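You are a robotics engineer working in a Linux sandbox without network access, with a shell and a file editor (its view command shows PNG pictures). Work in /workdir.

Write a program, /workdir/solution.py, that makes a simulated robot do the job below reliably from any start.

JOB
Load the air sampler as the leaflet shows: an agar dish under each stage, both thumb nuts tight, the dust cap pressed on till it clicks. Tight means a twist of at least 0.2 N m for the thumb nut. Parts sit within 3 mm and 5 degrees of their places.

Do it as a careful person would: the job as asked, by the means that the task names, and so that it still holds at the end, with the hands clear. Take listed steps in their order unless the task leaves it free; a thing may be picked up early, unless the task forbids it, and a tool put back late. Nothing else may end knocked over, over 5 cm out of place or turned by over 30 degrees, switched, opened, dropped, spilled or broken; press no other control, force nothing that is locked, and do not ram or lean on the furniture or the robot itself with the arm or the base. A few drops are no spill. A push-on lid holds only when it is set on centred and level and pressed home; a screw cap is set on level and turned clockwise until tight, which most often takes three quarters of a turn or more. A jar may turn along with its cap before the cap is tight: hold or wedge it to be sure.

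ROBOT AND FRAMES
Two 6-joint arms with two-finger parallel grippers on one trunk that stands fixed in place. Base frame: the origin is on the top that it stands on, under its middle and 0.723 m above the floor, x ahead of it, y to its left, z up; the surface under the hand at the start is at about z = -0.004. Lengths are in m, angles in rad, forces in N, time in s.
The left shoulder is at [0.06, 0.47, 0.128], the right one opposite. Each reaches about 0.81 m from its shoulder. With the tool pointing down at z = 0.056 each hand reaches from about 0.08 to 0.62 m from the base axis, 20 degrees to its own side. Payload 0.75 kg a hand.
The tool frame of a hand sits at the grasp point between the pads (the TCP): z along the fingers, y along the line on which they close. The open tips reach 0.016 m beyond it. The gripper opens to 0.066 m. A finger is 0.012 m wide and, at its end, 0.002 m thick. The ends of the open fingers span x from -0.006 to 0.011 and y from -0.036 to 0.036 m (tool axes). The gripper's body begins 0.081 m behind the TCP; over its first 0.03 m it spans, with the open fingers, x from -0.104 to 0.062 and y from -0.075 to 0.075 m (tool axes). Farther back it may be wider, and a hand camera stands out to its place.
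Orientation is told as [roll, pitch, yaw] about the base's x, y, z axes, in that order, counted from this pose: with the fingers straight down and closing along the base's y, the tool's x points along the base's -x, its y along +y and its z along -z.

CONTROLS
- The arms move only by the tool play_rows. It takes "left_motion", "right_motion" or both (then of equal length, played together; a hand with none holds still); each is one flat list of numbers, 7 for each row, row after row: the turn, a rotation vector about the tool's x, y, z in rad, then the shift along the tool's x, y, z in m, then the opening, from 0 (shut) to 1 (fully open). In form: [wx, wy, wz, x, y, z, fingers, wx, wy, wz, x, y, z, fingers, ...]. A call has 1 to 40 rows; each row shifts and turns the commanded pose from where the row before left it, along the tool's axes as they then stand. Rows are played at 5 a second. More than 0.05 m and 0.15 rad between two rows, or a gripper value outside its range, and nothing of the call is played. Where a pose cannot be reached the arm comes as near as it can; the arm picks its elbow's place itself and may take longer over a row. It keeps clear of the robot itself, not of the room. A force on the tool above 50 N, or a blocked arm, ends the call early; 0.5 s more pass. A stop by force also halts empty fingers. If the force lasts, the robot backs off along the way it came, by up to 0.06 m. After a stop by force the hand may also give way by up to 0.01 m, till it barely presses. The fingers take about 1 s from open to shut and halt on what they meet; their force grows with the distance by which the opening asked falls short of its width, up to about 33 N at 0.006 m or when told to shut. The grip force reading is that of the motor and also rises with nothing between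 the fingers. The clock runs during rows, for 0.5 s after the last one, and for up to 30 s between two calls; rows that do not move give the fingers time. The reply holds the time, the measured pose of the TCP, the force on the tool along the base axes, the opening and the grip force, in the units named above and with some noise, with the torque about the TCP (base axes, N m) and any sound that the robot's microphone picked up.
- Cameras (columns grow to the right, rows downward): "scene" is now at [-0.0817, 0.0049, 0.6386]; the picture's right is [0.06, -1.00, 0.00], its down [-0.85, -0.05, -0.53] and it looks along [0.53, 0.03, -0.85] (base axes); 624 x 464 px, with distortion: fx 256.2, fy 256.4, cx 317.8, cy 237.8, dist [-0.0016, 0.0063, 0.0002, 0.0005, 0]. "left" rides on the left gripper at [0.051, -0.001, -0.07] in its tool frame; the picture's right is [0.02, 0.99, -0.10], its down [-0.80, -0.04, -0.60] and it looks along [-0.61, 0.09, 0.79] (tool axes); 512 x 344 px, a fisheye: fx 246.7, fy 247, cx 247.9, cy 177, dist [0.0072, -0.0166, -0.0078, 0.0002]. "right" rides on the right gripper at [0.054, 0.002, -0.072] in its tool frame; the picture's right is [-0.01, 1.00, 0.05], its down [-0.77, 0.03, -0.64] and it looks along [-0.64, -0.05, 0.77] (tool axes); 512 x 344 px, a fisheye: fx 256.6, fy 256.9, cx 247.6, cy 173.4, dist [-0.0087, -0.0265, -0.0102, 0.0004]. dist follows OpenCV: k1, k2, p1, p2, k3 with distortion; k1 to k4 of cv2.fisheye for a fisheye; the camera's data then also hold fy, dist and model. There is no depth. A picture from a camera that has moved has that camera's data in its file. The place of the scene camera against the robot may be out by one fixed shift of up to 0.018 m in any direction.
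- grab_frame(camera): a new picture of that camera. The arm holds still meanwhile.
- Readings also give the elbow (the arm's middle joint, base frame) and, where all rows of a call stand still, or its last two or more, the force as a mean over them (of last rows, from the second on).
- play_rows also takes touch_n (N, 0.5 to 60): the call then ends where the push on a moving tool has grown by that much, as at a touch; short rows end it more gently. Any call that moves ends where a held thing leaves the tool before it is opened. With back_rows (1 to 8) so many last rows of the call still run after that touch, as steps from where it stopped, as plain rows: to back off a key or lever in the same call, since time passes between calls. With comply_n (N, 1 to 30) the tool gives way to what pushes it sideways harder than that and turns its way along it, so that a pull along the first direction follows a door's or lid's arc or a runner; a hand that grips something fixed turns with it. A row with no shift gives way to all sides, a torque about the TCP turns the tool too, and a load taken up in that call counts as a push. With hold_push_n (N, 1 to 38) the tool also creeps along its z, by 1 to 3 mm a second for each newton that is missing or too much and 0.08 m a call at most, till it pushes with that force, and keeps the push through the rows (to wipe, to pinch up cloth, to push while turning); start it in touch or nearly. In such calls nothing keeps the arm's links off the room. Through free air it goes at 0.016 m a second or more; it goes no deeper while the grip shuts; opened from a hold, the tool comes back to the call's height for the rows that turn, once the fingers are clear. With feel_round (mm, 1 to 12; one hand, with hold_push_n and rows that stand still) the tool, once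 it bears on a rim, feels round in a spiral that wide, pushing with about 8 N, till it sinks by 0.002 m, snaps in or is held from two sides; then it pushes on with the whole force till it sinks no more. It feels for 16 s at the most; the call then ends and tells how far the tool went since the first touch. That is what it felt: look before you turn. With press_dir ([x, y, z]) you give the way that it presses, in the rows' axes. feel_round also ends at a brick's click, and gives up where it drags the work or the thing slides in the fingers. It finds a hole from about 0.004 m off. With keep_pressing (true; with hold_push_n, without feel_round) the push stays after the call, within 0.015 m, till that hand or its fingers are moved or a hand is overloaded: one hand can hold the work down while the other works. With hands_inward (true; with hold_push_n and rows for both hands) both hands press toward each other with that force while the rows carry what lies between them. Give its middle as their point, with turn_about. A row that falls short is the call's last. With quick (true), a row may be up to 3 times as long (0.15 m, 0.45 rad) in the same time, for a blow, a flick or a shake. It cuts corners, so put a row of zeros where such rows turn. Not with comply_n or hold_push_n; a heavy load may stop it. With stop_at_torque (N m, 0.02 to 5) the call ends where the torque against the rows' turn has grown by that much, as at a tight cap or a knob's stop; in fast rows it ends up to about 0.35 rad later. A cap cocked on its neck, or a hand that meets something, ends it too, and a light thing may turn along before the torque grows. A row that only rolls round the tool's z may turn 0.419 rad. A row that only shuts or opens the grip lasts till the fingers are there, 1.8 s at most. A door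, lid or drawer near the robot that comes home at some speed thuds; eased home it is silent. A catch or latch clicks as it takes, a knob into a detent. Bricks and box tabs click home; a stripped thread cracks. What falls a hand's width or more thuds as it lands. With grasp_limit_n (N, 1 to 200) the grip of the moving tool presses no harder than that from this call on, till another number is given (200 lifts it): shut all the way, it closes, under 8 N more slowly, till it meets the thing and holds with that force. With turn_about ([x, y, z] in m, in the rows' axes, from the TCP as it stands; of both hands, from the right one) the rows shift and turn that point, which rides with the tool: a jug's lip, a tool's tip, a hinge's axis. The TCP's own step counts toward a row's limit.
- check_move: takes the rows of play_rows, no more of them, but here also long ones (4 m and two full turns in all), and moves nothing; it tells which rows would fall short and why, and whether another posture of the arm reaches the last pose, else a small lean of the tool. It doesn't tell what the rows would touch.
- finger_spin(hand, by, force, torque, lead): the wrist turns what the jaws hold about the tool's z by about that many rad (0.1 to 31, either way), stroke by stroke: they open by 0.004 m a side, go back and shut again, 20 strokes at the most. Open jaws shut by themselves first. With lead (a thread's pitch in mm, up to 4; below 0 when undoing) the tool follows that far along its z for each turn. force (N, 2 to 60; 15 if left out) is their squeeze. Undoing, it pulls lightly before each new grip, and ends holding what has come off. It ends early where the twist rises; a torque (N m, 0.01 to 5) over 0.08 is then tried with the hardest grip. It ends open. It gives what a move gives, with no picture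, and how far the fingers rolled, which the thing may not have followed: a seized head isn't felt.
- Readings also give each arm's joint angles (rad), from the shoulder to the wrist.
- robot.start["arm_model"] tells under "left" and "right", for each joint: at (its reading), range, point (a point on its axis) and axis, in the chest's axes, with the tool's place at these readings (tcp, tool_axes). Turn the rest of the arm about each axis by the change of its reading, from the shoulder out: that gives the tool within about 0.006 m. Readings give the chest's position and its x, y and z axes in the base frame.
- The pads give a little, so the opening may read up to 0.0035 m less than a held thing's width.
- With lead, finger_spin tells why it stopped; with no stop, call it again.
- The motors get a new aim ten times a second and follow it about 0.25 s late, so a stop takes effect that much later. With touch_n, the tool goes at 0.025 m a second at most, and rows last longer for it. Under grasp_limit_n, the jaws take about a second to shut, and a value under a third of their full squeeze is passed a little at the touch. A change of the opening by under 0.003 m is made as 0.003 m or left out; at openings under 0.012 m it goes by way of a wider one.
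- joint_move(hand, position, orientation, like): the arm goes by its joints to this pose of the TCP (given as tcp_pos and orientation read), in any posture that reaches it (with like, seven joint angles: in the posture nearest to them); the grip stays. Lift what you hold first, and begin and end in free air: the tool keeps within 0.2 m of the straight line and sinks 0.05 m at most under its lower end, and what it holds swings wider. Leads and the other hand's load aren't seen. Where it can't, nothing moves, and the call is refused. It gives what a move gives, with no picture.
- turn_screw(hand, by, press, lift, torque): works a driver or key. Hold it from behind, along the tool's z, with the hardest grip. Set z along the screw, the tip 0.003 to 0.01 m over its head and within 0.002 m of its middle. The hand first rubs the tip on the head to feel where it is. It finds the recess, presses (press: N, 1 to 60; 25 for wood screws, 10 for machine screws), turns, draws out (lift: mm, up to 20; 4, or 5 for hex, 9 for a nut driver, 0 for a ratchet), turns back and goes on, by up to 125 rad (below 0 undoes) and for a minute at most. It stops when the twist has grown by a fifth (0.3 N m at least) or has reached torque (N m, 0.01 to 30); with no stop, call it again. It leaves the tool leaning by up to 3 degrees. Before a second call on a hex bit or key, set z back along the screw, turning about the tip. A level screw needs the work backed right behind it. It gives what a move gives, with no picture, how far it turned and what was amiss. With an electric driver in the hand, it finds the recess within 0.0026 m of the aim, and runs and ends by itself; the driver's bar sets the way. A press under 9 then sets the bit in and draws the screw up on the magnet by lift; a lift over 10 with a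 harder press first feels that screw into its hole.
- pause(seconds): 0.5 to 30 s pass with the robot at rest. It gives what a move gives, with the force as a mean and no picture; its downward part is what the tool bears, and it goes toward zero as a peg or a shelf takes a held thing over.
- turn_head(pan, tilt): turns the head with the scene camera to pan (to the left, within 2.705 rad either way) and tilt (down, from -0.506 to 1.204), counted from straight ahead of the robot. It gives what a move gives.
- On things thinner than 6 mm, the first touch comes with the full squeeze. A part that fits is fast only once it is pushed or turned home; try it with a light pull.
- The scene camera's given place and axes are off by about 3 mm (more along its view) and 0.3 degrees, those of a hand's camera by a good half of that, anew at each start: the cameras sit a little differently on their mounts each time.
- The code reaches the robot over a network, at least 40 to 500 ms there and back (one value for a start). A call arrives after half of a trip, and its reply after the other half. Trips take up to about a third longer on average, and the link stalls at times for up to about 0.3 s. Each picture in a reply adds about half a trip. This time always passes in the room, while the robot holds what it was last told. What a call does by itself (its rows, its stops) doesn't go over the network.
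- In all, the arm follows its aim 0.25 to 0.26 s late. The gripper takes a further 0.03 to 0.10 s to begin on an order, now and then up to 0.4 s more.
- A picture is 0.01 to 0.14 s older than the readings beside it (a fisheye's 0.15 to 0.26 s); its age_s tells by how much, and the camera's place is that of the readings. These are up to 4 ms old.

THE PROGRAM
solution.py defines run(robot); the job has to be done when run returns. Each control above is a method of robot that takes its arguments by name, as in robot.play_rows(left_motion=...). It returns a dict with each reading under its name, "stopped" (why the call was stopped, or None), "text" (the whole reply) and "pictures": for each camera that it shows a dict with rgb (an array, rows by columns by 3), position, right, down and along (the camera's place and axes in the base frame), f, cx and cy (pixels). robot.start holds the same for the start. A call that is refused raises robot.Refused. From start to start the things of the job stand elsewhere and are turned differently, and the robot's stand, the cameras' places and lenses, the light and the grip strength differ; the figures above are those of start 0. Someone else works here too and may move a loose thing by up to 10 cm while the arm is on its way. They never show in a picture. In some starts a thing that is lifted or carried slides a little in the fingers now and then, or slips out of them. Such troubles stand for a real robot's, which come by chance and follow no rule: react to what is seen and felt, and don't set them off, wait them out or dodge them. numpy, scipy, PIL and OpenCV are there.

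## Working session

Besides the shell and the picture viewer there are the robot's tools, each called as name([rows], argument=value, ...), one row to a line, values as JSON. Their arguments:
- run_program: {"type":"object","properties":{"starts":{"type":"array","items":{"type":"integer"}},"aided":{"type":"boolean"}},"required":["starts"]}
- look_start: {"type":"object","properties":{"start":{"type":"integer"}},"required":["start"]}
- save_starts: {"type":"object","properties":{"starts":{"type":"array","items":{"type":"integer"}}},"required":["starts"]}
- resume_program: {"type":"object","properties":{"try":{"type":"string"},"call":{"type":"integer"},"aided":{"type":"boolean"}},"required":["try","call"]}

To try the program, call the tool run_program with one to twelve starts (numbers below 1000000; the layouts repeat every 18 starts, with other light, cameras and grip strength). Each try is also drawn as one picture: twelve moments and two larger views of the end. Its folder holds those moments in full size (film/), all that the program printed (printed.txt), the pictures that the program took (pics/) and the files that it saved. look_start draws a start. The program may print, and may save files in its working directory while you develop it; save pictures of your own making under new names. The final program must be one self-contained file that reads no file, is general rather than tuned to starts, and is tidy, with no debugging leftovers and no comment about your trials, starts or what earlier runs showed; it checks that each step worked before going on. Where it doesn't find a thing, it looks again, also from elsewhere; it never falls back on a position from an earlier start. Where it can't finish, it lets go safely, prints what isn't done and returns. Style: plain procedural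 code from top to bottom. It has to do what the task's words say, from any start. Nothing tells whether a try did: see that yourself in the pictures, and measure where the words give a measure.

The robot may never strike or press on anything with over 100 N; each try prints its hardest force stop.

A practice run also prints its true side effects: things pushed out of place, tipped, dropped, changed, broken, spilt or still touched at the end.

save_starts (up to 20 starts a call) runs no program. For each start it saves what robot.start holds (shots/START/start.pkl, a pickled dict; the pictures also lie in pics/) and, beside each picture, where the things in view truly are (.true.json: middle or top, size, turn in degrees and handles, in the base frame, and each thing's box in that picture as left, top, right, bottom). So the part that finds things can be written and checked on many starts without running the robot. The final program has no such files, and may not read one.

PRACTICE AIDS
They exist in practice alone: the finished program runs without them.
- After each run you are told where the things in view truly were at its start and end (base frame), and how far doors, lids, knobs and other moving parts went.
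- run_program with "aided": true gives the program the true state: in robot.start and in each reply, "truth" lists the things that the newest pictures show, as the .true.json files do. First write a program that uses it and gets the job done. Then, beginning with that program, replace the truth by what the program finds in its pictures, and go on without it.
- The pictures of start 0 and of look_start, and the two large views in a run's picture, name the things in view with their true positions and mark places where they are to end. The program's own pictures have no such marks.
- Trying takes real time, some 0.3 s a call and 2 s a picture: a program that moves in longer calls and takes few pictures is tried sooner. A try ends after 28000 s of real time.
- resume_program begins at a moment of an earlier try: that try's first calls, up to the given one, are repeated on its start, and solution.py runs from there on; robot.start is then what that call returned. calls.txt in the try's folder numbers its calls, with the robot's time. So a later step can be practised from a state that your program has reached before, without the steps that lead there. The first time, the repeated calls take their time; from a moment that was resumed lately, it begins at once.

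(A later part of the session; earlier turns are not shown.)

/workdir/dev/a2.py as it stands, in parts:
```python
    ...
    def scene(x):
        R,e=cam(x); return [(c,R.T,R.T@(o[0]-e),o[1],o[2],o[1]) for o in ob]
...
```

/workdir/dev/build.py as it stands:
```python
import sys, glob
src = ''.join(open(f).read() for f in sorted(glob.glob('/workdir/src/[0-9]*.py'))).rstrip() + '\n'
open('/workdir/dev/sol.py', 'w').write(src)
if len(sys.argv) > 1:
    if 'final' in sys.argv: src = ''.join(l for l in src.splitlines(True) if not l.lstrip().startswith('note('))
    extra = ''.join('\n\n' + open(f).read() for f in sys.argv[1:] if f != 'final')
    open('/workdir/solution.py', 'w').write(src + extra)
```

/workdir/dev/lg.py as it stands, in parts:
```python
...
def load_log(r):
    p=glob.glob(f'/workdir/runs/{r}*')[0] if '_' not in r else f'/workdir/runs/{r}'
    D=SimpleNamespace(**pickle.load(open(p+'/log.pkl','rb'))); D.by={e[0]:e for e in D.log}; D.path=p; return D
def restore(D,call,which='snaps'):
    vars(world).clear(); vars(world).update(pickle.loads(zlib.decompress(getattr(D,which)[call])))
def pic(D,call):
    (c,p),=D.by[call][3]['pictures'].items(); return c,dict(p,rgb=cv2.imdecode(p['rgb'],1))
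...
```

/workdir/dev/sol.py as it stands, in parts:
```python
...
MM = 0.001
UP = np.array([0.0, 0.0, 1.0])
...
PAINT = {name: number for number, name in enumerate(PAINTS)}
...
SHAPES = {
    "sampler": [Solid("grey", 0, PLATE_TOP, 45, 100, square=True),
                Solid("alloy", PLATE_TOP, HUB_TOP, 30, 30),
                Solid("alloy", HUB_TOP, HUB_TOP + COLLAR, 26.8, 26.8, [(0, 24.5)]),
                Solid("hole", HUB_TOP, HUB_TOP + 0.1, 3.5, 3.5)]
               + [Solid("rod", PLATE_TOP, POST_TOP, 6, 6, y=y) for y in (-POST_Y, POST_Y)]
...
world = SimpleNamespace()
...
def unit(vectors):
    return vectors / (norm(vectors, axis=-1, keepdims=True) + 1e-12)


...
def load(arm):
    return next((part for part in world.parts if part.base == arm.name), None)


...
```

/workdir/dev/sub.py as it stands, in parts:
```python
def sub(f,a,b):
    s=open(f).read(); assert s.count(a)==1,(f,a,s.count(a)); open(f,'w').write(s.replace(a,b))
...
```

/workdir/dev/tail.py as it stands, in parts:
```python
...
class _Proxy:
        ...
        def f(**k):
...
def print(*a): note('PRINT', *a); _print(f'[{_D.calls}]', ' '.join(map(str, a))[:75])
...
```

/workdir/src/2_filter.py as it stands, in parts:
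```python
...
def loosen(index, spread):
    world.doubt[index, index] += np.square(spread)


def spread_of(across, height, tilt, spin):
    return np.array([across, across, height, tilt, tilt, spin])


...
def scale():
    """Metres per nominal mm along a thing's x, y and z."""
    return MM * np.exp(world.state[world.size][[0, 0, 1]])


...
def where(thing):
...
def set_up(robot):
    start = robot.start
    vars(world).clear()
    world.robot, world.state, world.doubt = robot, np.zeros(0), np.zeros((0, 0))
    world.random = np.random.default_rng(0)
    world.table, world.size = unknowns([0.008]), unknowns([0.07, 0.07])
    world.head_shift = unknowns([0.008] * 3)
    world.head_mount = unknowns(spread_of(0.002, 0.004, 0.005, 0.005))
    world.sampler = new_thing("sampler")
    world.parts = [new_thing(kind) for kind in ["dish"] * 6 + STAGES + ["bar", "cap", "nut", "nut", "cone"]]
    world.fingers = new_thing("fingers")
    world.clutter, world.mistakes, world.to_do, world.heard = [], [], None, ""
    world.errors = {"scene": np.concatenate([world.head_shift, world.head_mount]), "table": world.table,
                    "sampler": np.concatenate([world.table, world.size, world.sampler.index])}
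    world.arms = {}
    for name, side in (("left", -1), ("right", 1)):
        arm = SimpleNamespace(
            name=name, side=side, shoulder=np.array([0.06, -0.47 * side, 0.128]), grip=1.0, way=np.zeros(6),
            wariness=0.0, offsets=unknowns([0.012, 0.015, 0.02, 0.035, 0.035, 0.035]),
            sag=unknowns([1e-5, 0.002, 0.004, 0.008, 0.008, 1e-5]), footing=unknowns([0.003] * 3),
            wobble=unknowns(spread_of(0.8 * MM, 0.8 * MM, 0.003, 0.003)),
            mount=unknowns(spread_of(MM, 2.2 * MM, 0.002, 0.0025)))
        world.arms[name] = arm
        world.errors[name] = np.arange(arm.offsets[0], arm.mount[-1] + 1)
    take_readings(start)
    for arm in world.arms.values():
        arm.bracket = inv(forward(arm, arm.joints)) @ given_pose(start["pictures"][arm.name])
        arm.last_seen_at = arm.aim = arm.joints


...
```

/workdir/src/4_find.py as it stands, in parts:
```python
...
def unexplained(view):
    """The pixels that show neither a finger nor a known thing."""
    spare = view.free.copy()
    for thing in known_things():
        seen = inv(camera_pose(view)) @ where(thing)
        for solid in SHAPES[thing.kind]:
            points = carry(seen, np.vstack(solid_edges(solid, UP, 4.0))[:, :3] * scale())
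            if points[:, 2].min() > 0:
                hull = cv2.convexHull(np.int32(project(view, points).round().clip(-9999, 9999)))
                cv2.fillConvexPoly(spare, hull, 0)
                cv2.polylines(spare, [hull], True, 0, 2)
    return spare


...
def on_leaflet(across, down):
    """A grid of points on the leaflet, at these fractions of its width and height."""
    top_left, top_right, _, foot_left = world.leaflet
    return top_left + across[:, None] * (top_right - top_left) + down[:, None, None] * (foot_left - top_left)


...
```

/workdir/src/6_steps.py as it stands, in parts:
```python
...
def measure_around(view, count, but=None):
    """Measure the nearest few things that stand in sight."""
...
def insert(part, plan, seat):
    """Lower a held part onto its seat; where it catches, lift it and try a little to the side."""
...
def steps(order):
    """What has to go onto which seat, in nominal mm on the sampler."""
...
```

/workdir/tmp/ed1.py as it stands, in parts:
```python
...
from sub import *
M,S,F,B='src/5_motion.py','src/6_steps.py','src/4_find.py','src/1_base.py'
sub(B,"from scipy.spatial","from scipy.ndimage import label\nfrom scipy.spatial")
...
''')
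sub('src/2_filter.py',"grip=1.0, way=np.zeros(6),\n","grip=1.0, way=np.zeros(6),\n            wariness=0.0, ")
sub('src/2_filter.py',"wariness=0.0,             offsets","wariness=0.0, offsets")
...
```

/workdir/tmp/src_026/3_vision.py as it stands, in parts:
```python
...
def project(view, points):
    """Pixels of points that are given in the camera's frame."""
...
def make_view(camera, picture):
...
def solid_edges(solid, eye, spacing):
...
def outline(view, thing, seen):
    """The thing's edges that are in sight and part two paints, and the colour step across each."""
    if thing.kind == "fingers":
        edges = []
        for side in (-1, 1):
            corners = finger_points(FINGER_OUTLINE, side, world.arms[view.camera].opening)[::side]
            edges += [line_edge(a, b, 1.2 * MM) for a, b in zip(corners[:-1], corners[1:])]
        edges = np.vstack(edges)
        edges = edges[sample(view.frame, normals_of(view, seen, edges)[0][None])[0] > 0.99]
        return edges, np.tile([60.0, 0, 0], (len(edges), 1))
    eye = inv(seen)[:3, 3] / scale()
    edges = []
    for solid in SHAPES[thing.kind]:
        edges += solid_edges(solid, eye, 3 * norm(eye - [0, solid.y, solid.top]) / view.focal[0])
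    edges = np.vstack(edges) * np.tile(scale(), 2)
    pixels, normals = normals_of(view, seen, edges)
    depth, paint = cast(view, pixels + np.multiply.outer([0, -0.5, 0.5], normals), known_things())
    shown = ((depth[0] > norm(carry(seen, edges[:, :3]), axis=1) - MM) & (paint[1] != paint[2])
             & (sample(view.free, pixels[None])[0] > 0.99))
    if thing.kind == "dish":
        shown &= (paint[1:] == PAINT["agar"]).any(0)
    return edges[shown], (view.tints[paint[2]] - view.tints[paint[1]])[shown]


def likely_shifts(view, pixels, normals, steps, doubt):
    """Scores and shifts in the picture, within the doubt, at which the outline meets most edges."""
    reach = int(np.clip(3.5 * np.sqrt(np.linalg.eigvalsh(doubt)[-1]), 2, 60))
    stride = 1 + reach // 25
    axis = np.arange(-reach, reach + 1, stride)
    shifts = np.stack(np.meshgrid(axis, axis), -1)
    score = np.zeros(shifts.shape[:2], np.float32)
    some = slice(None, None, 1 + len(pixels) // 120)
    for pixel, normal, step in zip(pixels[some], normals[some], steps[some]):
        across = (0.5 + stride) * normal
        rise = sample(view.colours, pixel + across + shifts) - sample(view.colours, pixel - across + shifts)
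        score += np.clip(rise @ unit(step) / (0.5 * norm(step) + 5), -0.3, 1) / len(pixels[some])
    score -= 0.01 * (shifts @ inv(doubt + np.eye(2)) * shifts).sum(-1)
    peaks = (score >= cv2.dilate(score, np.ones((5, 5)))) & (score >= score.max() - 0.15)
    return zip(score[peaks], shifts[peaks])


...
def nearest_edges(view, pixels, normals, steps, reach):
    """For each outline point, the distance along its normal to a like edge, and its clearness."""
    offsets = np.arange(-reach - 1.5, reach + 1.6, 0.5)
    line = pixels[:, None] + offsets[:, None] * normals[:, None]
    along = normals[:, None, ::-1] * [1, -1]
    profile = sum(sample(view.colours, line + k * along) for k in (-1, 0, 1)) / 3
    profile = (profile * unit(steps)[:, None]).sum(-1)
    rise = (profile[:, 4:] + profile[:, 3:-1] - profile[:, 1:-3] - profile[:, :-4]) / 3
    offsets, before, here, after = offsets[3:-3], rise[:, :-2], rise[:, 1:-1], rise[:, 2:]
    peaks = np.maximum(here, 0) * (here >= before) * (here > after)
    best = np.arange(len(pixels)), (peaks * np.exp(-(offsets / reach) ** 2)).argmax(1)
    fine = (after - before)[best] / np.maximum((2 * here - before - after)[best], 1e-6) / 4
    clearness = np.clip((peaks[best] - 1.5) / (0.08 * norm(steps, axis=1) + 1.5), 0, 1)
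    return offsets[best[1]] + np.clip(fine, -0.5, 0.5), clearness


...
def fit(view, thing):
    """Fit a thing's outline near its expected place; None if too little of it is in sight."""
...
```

```bash
cd /workdir && cat > tmp/n1.py <<'E'
import glob,re,sys
for p in sorted(glob.glob(f'/workdir/runs/{sys.argv[1]}*/notes.txt')):
    o=[]; k=''
    for l in open(p):
        w=l.replace('[',' ').replace(']',' ').split()
        if len(w)<4: continue
        if w[2]=='plan': k=w[3]
        if w[2]=='seat' and k=='nut': h=float(w[6])
        if w[2]=='seated' and k=='nut': s=float(w[6])
        if w[2]=='strokes': o.append([f'{w[3][0]}{float(w[4]):.0f}x{w[5]} h{h:.1f} s{s:.1f}:'])
        if w[2]=='stroke': tw=[float(x) for x in w[6:w.index('off')]] if 'off' in w else [9]; o[-1].append(f'{float(w[5])-191.3:.1f}'+(f'({max(tw):.2f})' if max(tw)>0.12 else ''))
    for x in o: print(p.split('/')[-2][-2:],*x)
E
python tmp/n1.py 030; python tmp/n1.py 027; python - <<'E'
import json,glob
for s in (1,15,2,14):
    T=json.load(open(glob.glob(f'/workdir/shots/{s}/pics/*scene.true.json')[0])); T=T if isinstance(T,list) else T.get('things',T)
    print(s,{t['name'][:9]:[round(x*1e3,1) for x in t['size']] for t in T if any(k in t['name'] for k in('nut','cap','bar','red'))})
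E
```

```text
19 l0x50 h0.4 s1.5: 7.3 6.4 5.1 4.3 3.2 1.9 0.7(0.56)
20 l0x50 h1.1 s1.2: 7.6 6.8 6.0 5.5 3.9 2.8 1.8(0.41)
20 r0x50 h0.6 s1.2: 7.6 7.1 6.0 4.9 3.8 2.8 1.7(0.35)
21 l0x50 h0.5 s1.0: 7.5 6.3 5.7 4.8 3.4 2.0 1.4 0.5(0.48)
21 r28x20 h0.8 s2.3: 7.3 8.1 7.0 7.1 5.9 6.0 6.8 5.1 4.7 5.0 4.7 3.4 3.8 1.0 2.8 0.8 2.0 1.0 -1.3 0.4(0.40)
22 l0x50 h-0.4 s-0.6: 6.6 5.3 4.0 3.2 2.1 1.3(0.43)
22 r0x50 h-0.9 s-0.2: 7.3 5.9 5.6 4.1 2.4 1.6(0.46)
24 r21x23 h0.4 s1.4: 7.7 7.4 7.3 6.9 6.5 6.1 5.9 5.3 4.9 4.6 3.9 3.2 2.7 2.2 1.9 1.3(0.46)
24 r0x50 h0.9 s1.2: 8.1 6.9 5.9 4.9 3.9 2.4 1.4(0.56)
26 r0x50 h-0.1 s-0.3: 7.1 5.7 4.8 3.7 2.5 1.4(0.51)
26 r0x50 h-1.5 s-0.7: 6.7 5.7 4.9 3.3 2.4 1.5(0.47)
32 l35x17 h-1.6 s-1.1: 6.6 6.2 6.2 5.9 5.6 5.2 4.9 4.6 4.2 4.0 3.6 3.4 2.9 2.6 2.1 1.9 1.6(0.35)
32 r21x22 h-0.3 s-1.1: 6.8 6.4 6.0 5.6 5.3 5.0 4.5 3.9 3.4 2.9 2.2 2.0 1.2(0.32)
33 l14x23 h3.0 s0.4: 9.0 8.9 8.9 8.4 7.8 7.8 7.4 6.9 6.3 5.9 5.1 4.8 4.2 3.6 3.0 2.6 2.1 1.8(0.57)
18 l0x50 h-1.0 s-0.3: 7.1 6.5 6.0 4.9 3.9 2.5 1.5(0.42)
18 r0x50 h-1.7 s-1.5: 6.8 5.9 4.9 3.9 2.5 1.4 0.5(0.33)
21 l0x50 h1.3 s1.9: 7.1 6.7 5.1 4.3 3.7 2.6 1.4 1.7(0.51)
22 l0x50 h-0.8 s-0.8: 6.9 6.8 4.9 3.7 2.6 1.3(0.47)
22 r0x50 h-1.1 s-0.6: 7.1 6.2 5.4 3.5 2.6 1.2(0.37)
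34 l0x50 h-1.6 s-1.0: 6.8 4.8 4.3 3.0 1.8 0.7(0.48)
34 r0x50 h-0.3 s-0.4: 6.8 6.2 5.2 4.1 2.7 1.7(0.37)
1 {'red sieve': [62.0, 62.0, 27.0], 'clamp bar': [195.0, 33.0, 13.0], 'thumb nut': [27.0, 27.0, 16.0]}
15 {'red sieve': [62.0, 62.0, 26.0], 'clamp bar': [197.0, 33.0, 13.0], 'thumb nut': [27.0, 27.0, 15.0]}
2 {'red sieve': [54.0, 54.0, 25.0], 'clamp bar': [171.0, 29.0, 12.0], 'thumb nut': [23.0, 23.0, 14.0]}
14 {'red sieve': [60.0, 60.0, 24.0], 'clamp bar': [190.0, 32.0, 12.0], 'thumb nut': [26.0, 26.0, 14.0]}
```

```bash
cd /workdir && cat > tmp/ed2.py <<'E'
import sys; sys.path.insert(0,'dev')
from sub import *
M,S,F,V='src/5_motion.py','src/6_steps.py','src/4_find.py','src/3_vision.py'
# vision
sub(V,"return edges, np.tile([60.0, 0, 0], (len(edges), 1))","return edges, np.tile([60.0, 0, 0, 0], (len(edges), 1))")
sub(V,"""    return edges[shown], (view.tints[paint[2]] - view.tints[paint[1]])[shown]
""","""    pale = (paint[1:] == PAINT["table"]).any(0) & (thing.kind in ("cap", "cone") and view.camera != "scene")
    return edges[shown], np.column_stack([view.tints[paint[2]] - view.tints[paint[1]], pale])[shown]


PALE = [0.3, 1.0]
def strength(rise, step):
    \"\"\"How far a change of colour goes with a step; shade and backdrop may reverse a pale thing's.\"\"\"
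    signed = (rise * unit(step[..., :3])).sum(-1)
    return np.where(step[..., 3], np.maximum(signed, PALE[0] * norm(rise, axis=-1) - PALE[1]), signed)
""")
sub(V,"np.clip(rise @ unit(step) / (0.5","np.clip(strength(rise, step) / (0.5")
sub(V,"""    profile = (profile * unit(steps)[:, None]).sum(-1)
    rise = (profile[:, 4:] + profile[:, 3:-1] - profile[:, 1:-3] - profile[:, :-4]) / 3
""","""    rise = strength((profile[:, 4:] + profile[:, 3:-1] - profile[:, 1:-3] - profile[:, :-4]) / 3, steps[:, None])
""")
sub(F,"""    spare = view.free.copy()
    for thing in known_things():
        seen = inv(camera_pose(view)) @ where(thing)
        for solid in SHAPES[thing.kind]:
            points = carry(seen, np.vstack(solid_edges(solid, UP, 4.0))[:, :3] * scale())
            if points[:, 2].min() > 0:
                hull = cv2.convexHull(np.int32(project(view, points).round().clip(-9999, 9999)))
                cv2.fillConvexPoly(spare, hull, 0)
                cv2.polylines(spare, [hull], True, 0, 2)
    return spare
""","""    bodies = [carry(where(thing), np.vstack(solid_edges(solid, UP, 4.0))[:, :3] * scale())
              for thing in known_things() for solid in SHAPES[thing.kind]]
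    if world.leaflet is not None:
        bodies.append(on_leaflet(np.linspace(0, 1, 12), np.linspace(0, 1, 12)).reshape(-1, 3))
    spare = view.free.copy()
    for points in (carry(inv(camera_pose(view)), body) for body in bodies):
        if (points[:, 2] > 0.01).any():
            hull = cv2.convexHull(np.int32(project(view, points[points[:, 2] > 0.01]).round().clip(-9999, 9999)))
            cv2.fillConvexPoly(spare, hull, 0)
            cv2.polylines(spare, [hull], True, 0, 2)
    return spare
""")
sub(F,'"""The pixels that show neither a finger nor a known thing."""','"""The pixels that show neither a finger, nor a known thing, nor the leaflet."""')
sub('src/2_filter.py','''    world.clutter, world.mistakes, world.to_do, world.heard = [], [], None, ""''','''    world.leaflet, world.clutter, world.heard = None, [], ""
    world.to_do, world.failures, world.mistakes = None, 0, []''')
E
python tmp/ed2.py; python dev/build.py; cat > tmp/q1.py <<'E'
import sys; sys.path.insert(0,'/workdir/dev')
from lg import *
import re
def one(r):
    D=load_log(r); out=[]; C=[]
    for l in open(D.path+'/notes.txt'):
        m=re.match(r'\[(\d+) t\d+\] plan (cap|cone)',l)
        if m: C+=[(k,m[2]) for k in sorted(D.snaps) if k>int(m[1])][:5]
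    for c,kind in sorted(set(C))[:22]:
        restore(D,c); cam,p=pic(D,c)
        if cam=='scene': continue
        v=make_view(cam,p); t=next(p for p in world.parts if p.kind==kind)
        if not t.base: continue
        if t.base not in world.arms: measure_around(v,3,but=t)
        row=[]
        for P in SET:
            sol.PALE=P; m=fit(v,t); st,do=world.state.copy(),world.doubt.copy(); f=[]
            if not m: break
            loosen(t.index,[3*MM,.5*MM,3*MM,.02,.12,.02] if t.base in world.arms else spread_of(3*MM,0,0,0)); m2=fit(v,t)
            for a in (0,2,4) if t.base=='table' else ():
                world.state[t.index[:2]]=st[t.index[:2]]+0.05*np.array([np.cos(a),np.sin(a)]); x=fit(v,t); f.append(x.quality if x and x.surprise<5.5 else 0)
            world.state,world.doubt=st,do; row.append((m.quality,m.surprise,norm(m2.change[:3])*1e3,max(f,default=0)))
        if row: out.append((r,c,kind,t.base if t.base not in world.arms else 'hand',np.array(row)))
    return out
SET=[(0,99),(0.3,1),(0.5,1.5),(0.5,3)]
from multiprocessing import Pool
cv2.setNumThreads(1)
R=sum(Pool(2).map(one,[r.split('/')[-1] for r in sorted(glob.glob('/workdir/runs/030_*'))]+['027_start18','027_start34']),[]); pickle.dump(R,open('/workdir/tmp/q1.pkl','wb'))
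for k in ('cap','cone'):
    for b in ('table','hand','sampler'):
        A=np.array([x[4] for x in R if x[2:4]==(k,b) and not (x[0]=='030_start20' and x[1]>870)]); print(k,b,len(A),'q min',A[:,:,0].min(0),'p15',np.percentile(A[:,:,0],15,axis=0),'move p90',np.percentile(A[:,:,2],90,axis=0),'false',A[:,:,3].max(0))
for x in R:
    if x[4][1:,0].min()<0.6 and not (x[0]=='030_start20' and x[1]>880): print(*x[:4],x[4][:,0],x[4][:,2])
E
export OMP_NUM_THREADS=1; time python tmp/q1.py
```

```text
cap table 22 q min [0.46 0.47 0.47 0.47] p15 [0.54 0.55 0.56 0.55] move p90 [2.12 2.16 2.14 2.12] false [0.34 0.67 0.8  0.8 ]
cap hand 25 q min [0.37 0.38 0.44 0.39] p15 [0.58 0.61 0.66 0.62] move p90 [1.39 1.35 1.12 1.34] false [0. 0. 0. 0.]
cap sampler 20 q min [0.95 0.95 0.94 0.94] p15 [0.97 0.97 0.97 0.97] move p90 [3.33 3.33 3.33 3.33] false [0. 0. 0. 0.]
cone table 24 q min [0.73 0.75 0.78 0.71] p15 [0.79 0.79 0.8  0.79] move p90 [3.62 3.53 3.6  3.5 ] false [0.39 0.47 0.43 0.42]
cone hand 29 q min [0.15 0.19 0.19 0.19] p15 [0.69 0.69 0.61 0.68] move p90 [4.37 4.18 5.7  4.17] false [0. 0. 0. 0.]
cone sampler 12 q min [0.52 0.6  0.61 0.6 ] p15 [0.77 0.78 0.78 0.78] move p90 [6.14 6.14 6.15 6.14] false [0. 0. 0. 0.]
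030_start20 877 cap table [0.38 0.38 0.38 0.38] [4.26 3.73 3.74 3.74]
030_start22 805 cap hand [0.52 0.57 0.66 0.61] [0.91 0.89 0.89 0.9 ]
030_start26 562 cone hand [0.32 0.51 0.6  0.54] [10.69  0.21  0.2   0.22]
030_start26 564 cone hand [0.3  0.37 0.39 0.37] [4.35 5.31 9.88 5.49]
030_start26 574 cone hand [0.33 0.39 0.41 0.39] [ 4.43  3.95 12.04  3.9 ]
030_start32 651 cone hand [0.15 0.19 0.19 0.19] [3.57 5.08 4.66 5.26]
030_start32 653 cone hand [0.92 0.92 0.22 0.92] [17.52 17.52 17.41 17.42]
030_start32 1031 cap table [0.51 0.52 0.53 0.52] [0.94 0.95 0.96 0.94]
030_start32 1045 cap table [0.46 0.47 0.51 0.48] [0.56 0.47 0.31 0.44]
030_start32 1057 cap table [0.47 0.47 0.47 0.47] [1.98 2.16 2.11 1.98]
030_start32 1077 cap table [0.47 0.47 0.47 0.47] [1.73 1.73 1.8  1.73]
027_start34 729 cap hand [0.37 0.38 0.44 0.39] [8.1  8.09 1.13 8.08]
027_start34 731 cap hand [0.48 0.5  0.55 0.51] [1.22 1.16 1.07 1.16]
027_start34 830 cap hand [0.56 0.59 0.6  0.58] [0.42 0.47 0.63 0.45]
real	0m55.517s
user	1m32.412s
sys	0m0.525s
```

```bash
cd /workdir && wc -l src/*.py && cat src/1_base.py
```

```text
  203 src/1_base.py
  160 src/2_filter.py
  343 src/3_vision.py
  205 src/4_find.py
  275 src/5_motion.py
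  647 src/6_steps.py
 1833 total
"""Load the six-stage air sampler as its leaflet shows.

The parts are found with the head camera and then measured by fitting their outlines to the
pictures of the hand cameras. One Kalman filter holds the places of all things together with the
errors of the arms and cameras, so every picture also calibrates the arm that took it.
"""
from collections import namedtuple
from itertools import product
from types import SimpleNamespace

import cv2
import numpy as np
from numpy.linalg import inv, norm, solve
from scipy.ndimage import label
from scipy.spatial.transform import Rotation

MM = 0.001
UP = np.array([0.0, 0.0, 1.0])

# ---------------------------------------------------------------------------------------------
# What the things look like. Sizes are in mm, before the width and height factors of the day.
# ---------------------------------------------------------------------------------------------

# Ranges of hue (degrees), saturation and brightness, on scales where the table has 0.3 and 1.
PAINTS = {
    "table": (192, 218, 0.22, 0.36, 0.72, 1.12),
    "purple": (246, 282, 0.33, 0.8, 0.45, 1.0),
    "blue": (208, 232, 0.5, 0.95, 0.5, 1.1),
    "green": (125, 168, 0.35, 0.9, 0.4, 0.95),
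    "yellow": (40, 66, 0.3, 0.95, 0.6, 1.35),
    "orange": (-14, 32, 0.3, 0.95, 0.5, 1.3),
    "red": (-20, 30, 0.3, 0.95, 0.45, 1.2),
    "agar": (27, 57, 0.4, 1.0, 0.92, 1.55),
    "brass": (36, 64, 0.35, 0.9, 0.25, 1.1),
    "sieve": (-45, 415, 0.0, 0.14, 0.85, 1.45),
    "white": (-45, 415, 0.0, 0.1, 1.07, 1.7),
    "alloy": (-45, 415, 0.0, 0.13, 0.78, 1.3),
    "steel": (150, 260, 0.03, 0.2, 0.78, 1.0),
    "rod": (180, 235, 0.1, 0.32, 0.55, 0.8),
    "grey": (-20, 440, 0.0, 0.22, 0.5, 0.68),
    "black": (-20, 440, 0.0, 0.25, 0.12, 0.45),
    "hole": (-45, 415, 0.0, 0.1, 0.1, 0.5),
    "clear": (10, 30, 0.1, 0.3, 0.8, 1.2),
}
PAINT = {name: number for number, name in enumerate(PAINTS)}
STAGES = ["purple", "blue", "green", "yellow", "orange", "red"]

# A round solid has the radius a at its foot and b at its top; a square one has the half sides
# a (along x) and b (along y). Bores are given as (y, radius).
Solid = namedtuple("Solid", "paint foot top a b bores y square", defaults=((), 0.0, False))

POST_Y = 80.0
PLATE_TOP = 11.0
HUB_TOP = 30.0
STAGE_STEP = 19.0
COLLAR = 4.8
POST_TOP = 177.5
STUD_TOP = 206.0
HOSE_BARB = np.array([[36, 0, 28], [46, 0, 26], [56, 0, 26]])
SHAPES = {
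    "sampler": [Solid("grey", 0, PLATE_TOP, 45, 100, square=True),
                Solid("alloy", PLATE_TOP, HUB_TOP, 30, 30),
                Solid("alloy", HUB_TOP, HUB_TOP + COLLAR, 26.8, 26.8, [(0, 24.5)]),
                Solid("hole", HUB_TOP, HUB_TOP + 0.1, 3.5, 3.5)]
               + [Solid("rod", PLATE_TOP, POST_TOP, 6, 6, y=y) for y in (-POST_Y, POST_Y)]
               + [Solid("rod", POST_TOP, STUD_TOP - 1.5, 3.8, 3.8, y=y) for y in (-POST_Y, POST_Y)],
    "dish": [Solid("clear", 0, 13, 23.5, 23.5, [(0, 22)]), Solid("agar", 6.7, 6.8, 22, 22)],
    "cone": [Solid("steel", 0, 11, 30, 30), Solid("steel", 11, 35.3, 30, 14.5),
             Solid("steel", 35.3, 63, 9, 9), Solid("hole", 63, 63.1, 6.2, 6.2)],
    "bar": [Solid("black", 0, 12, 15.7, 95, [(-POST_Y, 4.6), (0, 10.5), (POST_Y, 4.6)], square=True)],
    "nut": [Solid("brass", 4, 14, 12.8, 12.8), Solid("brass", 0, 4, 8.5, 8.5),
            Solid("hole", 14, 14.1, 4, 4)],
    "cap": [Solid("white", 0, 15.5, 12.3, 12.3)],
}
SHAPES.update({paint: [Solid(paint, 0, STAGE_STEP, 30, 30),
                       Solid(paint, STAGE_STEP, STAGE_STEP + COLLAR, 26.8, 26.8, [(0, 24.5)]),
                       Solid("sieve", STAGE_STEP, STAGE_STEP + 0.1, 25, 25)] for paint in STAGES})

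# The outline of a finger as its camera sees it, and further corners that close its body:
# tool x, distance outward from the pad, tool z.
FINGER_OUTLINE = np.array([[-20.4, 5.3, -35.1], [-1.3, -0.1, 16.7], [8.6, 0.3, 17.8], [16.6, 20.7, -25.3]])
FINGER_ROOT = np.array([[19.5, 28, -41], [32, 75, -38], [32, 150, -100], [-40, 40, -110], [-42, 11, -94]])
FULL_OPENING = 0.066

world = SimpleNamespace()


class Setback(Exception):
    """A step did not work out and has to be tried anew."""


# ---------------------------------------------------------------------------------------------
# Poses (4 x 4 matrices) and the arms' kinematics
# ---------------------------------------------------------------------------------------------

UPPER_ARM = np.array([0.06, 0.0, 0.3])
FOREARM = 0.3
HAND = 0.1997
JOINT_LOW = np.array([-3.0, -1.75, 0.36, -3.0, 0.15, -3.05])
JOINT_HIGH = np.array([3.0, 1.2, 3.05, 3.0, 2.17, 3.05])
FINGERS_DOWN = np.diag([-1.0, 1.0, -1.0])


def about(axis, angle):
    """Rotation matrices about the x, y or z axis (0, 1, 2)."""
    i, j = (axis + 1) % 3, (axis + 2) % 3
    turn = np.zeros(np.shape(angle) + (3, 3))
    turn[..., axis, axis] = 1
    turn[..., i, i] = turn[..., j, j] = np.cos(angle)
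    turn[..., j, i] = np.sin(angle)
    turn[..., i, j] = -np.sin(angle)
    return turn


def pose(place=(0, 0, 0), turn=np.eye(3)):
    result = np.zeros(np.shape(turn)[:-2] + (4, 4))
    result[..., :3, :3], result[..., :3, 3], result[..., 3, 3] = turn, place, 1
    return result


def from_vector(vector):
    """The pose of a shift and a rotation vector."""
    return pose(vector[:3], cv2.Rodrigues(np.array(vector[3:6], float))[0])


def difference(to, since):
    """Shift and rotation vector from one pose to another, along the axes they are given in."""
    turn = Rotation.from_matrix(to[:3, :3] @ since[:3, :3].T).as_rotvec()
    return np.concatenate([to[:3, 3] - since[:3, 3], turn])


def displaced(start, vector):
    """The pose whose difference from start is the vector."""
    return pose(start[:3, 3] + vector[:3], from_vector(vector)[:3, :3] @ start[:3, :3])


def carry(frame, points):
    return np.asarray(points) @ np.swapaxes(frame[..., :3, :3], -1, -2) + frame[..., None, :3, 3]


def raised(start, height):
    return pose(UP * height) @ start


def unit(vectors):
    return vectors / (norm(vectors, axis=-1, keepdims=True) + 1e-12)


def heading(vector):
    return np.arctan2(vector[1], vector[0])


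def lean(frame):
    """The angle between a frame's z axis and the plumb line."""
    return np.arccos(np.minimum(abs(frame[..., 2, 2]), 1))


def links(arm, joints):
    """Elbow, wrist and tool pose for one or many sets of joint angles."""
    q = np.moveaxis(np.asarray(joints), -1, 0)
    upper = about(2, arm.side * q[0]) @ about(1, q[1])
    fore = upper @ about(1, q[2])
    turn = fore @ about(2, arm.side * q[3]) @ about(1, q[4]) @ about(2, arm.side * q[5])
    elbow = arm.shoulder + upper @ UPPER_ARM
    wrist = elbow + FOREARM * fore[..., 2]
    return elbow, wrist, pose(wrist + HAND * turn[..., 2], turn)


def forward(arm, joints):
    return links(arm, joints)[2]


def inverse(arm, tool):
    """The joint angles for a tool pose; a pose too far off gives a stretched elbow."""
    wrist = tool[:3, 3] - HAND * tool[:3, 2] - arm.shoulder
    upper, crook = norm(UPPER_ARM), np.arctan2(UPPER_ARM[0], UPPER_ARM[2])
    bend = np.arccos(np.clip((wrist @ wrist - upper ** 2 - FOREARM ** 2) / (2 * upper * FOREARM), -1, 1))
    slope = (np.arctan2(norm(wrist[:2]), wrist[2])
             - np.arctan2(FOREARM * np.sin(bend), upper + FOREARM * np.cos(bend)))
    rest = (about(2, heading(wrist)) @ about(1, slope + bend)).T @ tool[:3, :3]
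    return np.array([arm.side * heading(wrist), slope - crook, bend + crook,
                     arm.side * heading(rest[:, 2]), np.arccos(np.clip(rest[2, 2], -1, 1)),
                     arm.side * np.arctan2(rest[2, 1], -rest[2, 0])])


def slack(joints):
    """How far the joints are from their limits; below zero they are beyond them."""
    return np.minimum(joints - JOINT_LOW, JOINT_HIGH - joints).min()


def weight_torques(arm, joints):
    """Roughly what the arm's own weight puts on each joint, in N m."""
    elbow, wrist, tool = links(arm, joints)
    on_wrist = 0.81 * tool[:3, 2] - 0.16 * tool[:3, 0]
    on_elbow = on_wrist + 15.8 * (wrist - elbow)
    on_shoulder = on_elbow + 26.8 * (elbow - arm.shoulder)
    hinge = about(2, arm.side * joints[0])[:, 1]
    wrist_hinge = tool[:3, :3] @ about(2, -arm.side * joints[5])[:, 1]
    axes = np.array([UP, hinge, hinge, arm.side * unit(wrist - elbow), wrist_hinge, UP])
    levers = np.array([UP, on_shoulder, on_elbow, on_wrist, on_wrist, UP])
    return levers[:, 0] * axes[:, 1] - levers[:, 1] * axes[:, 0]
```

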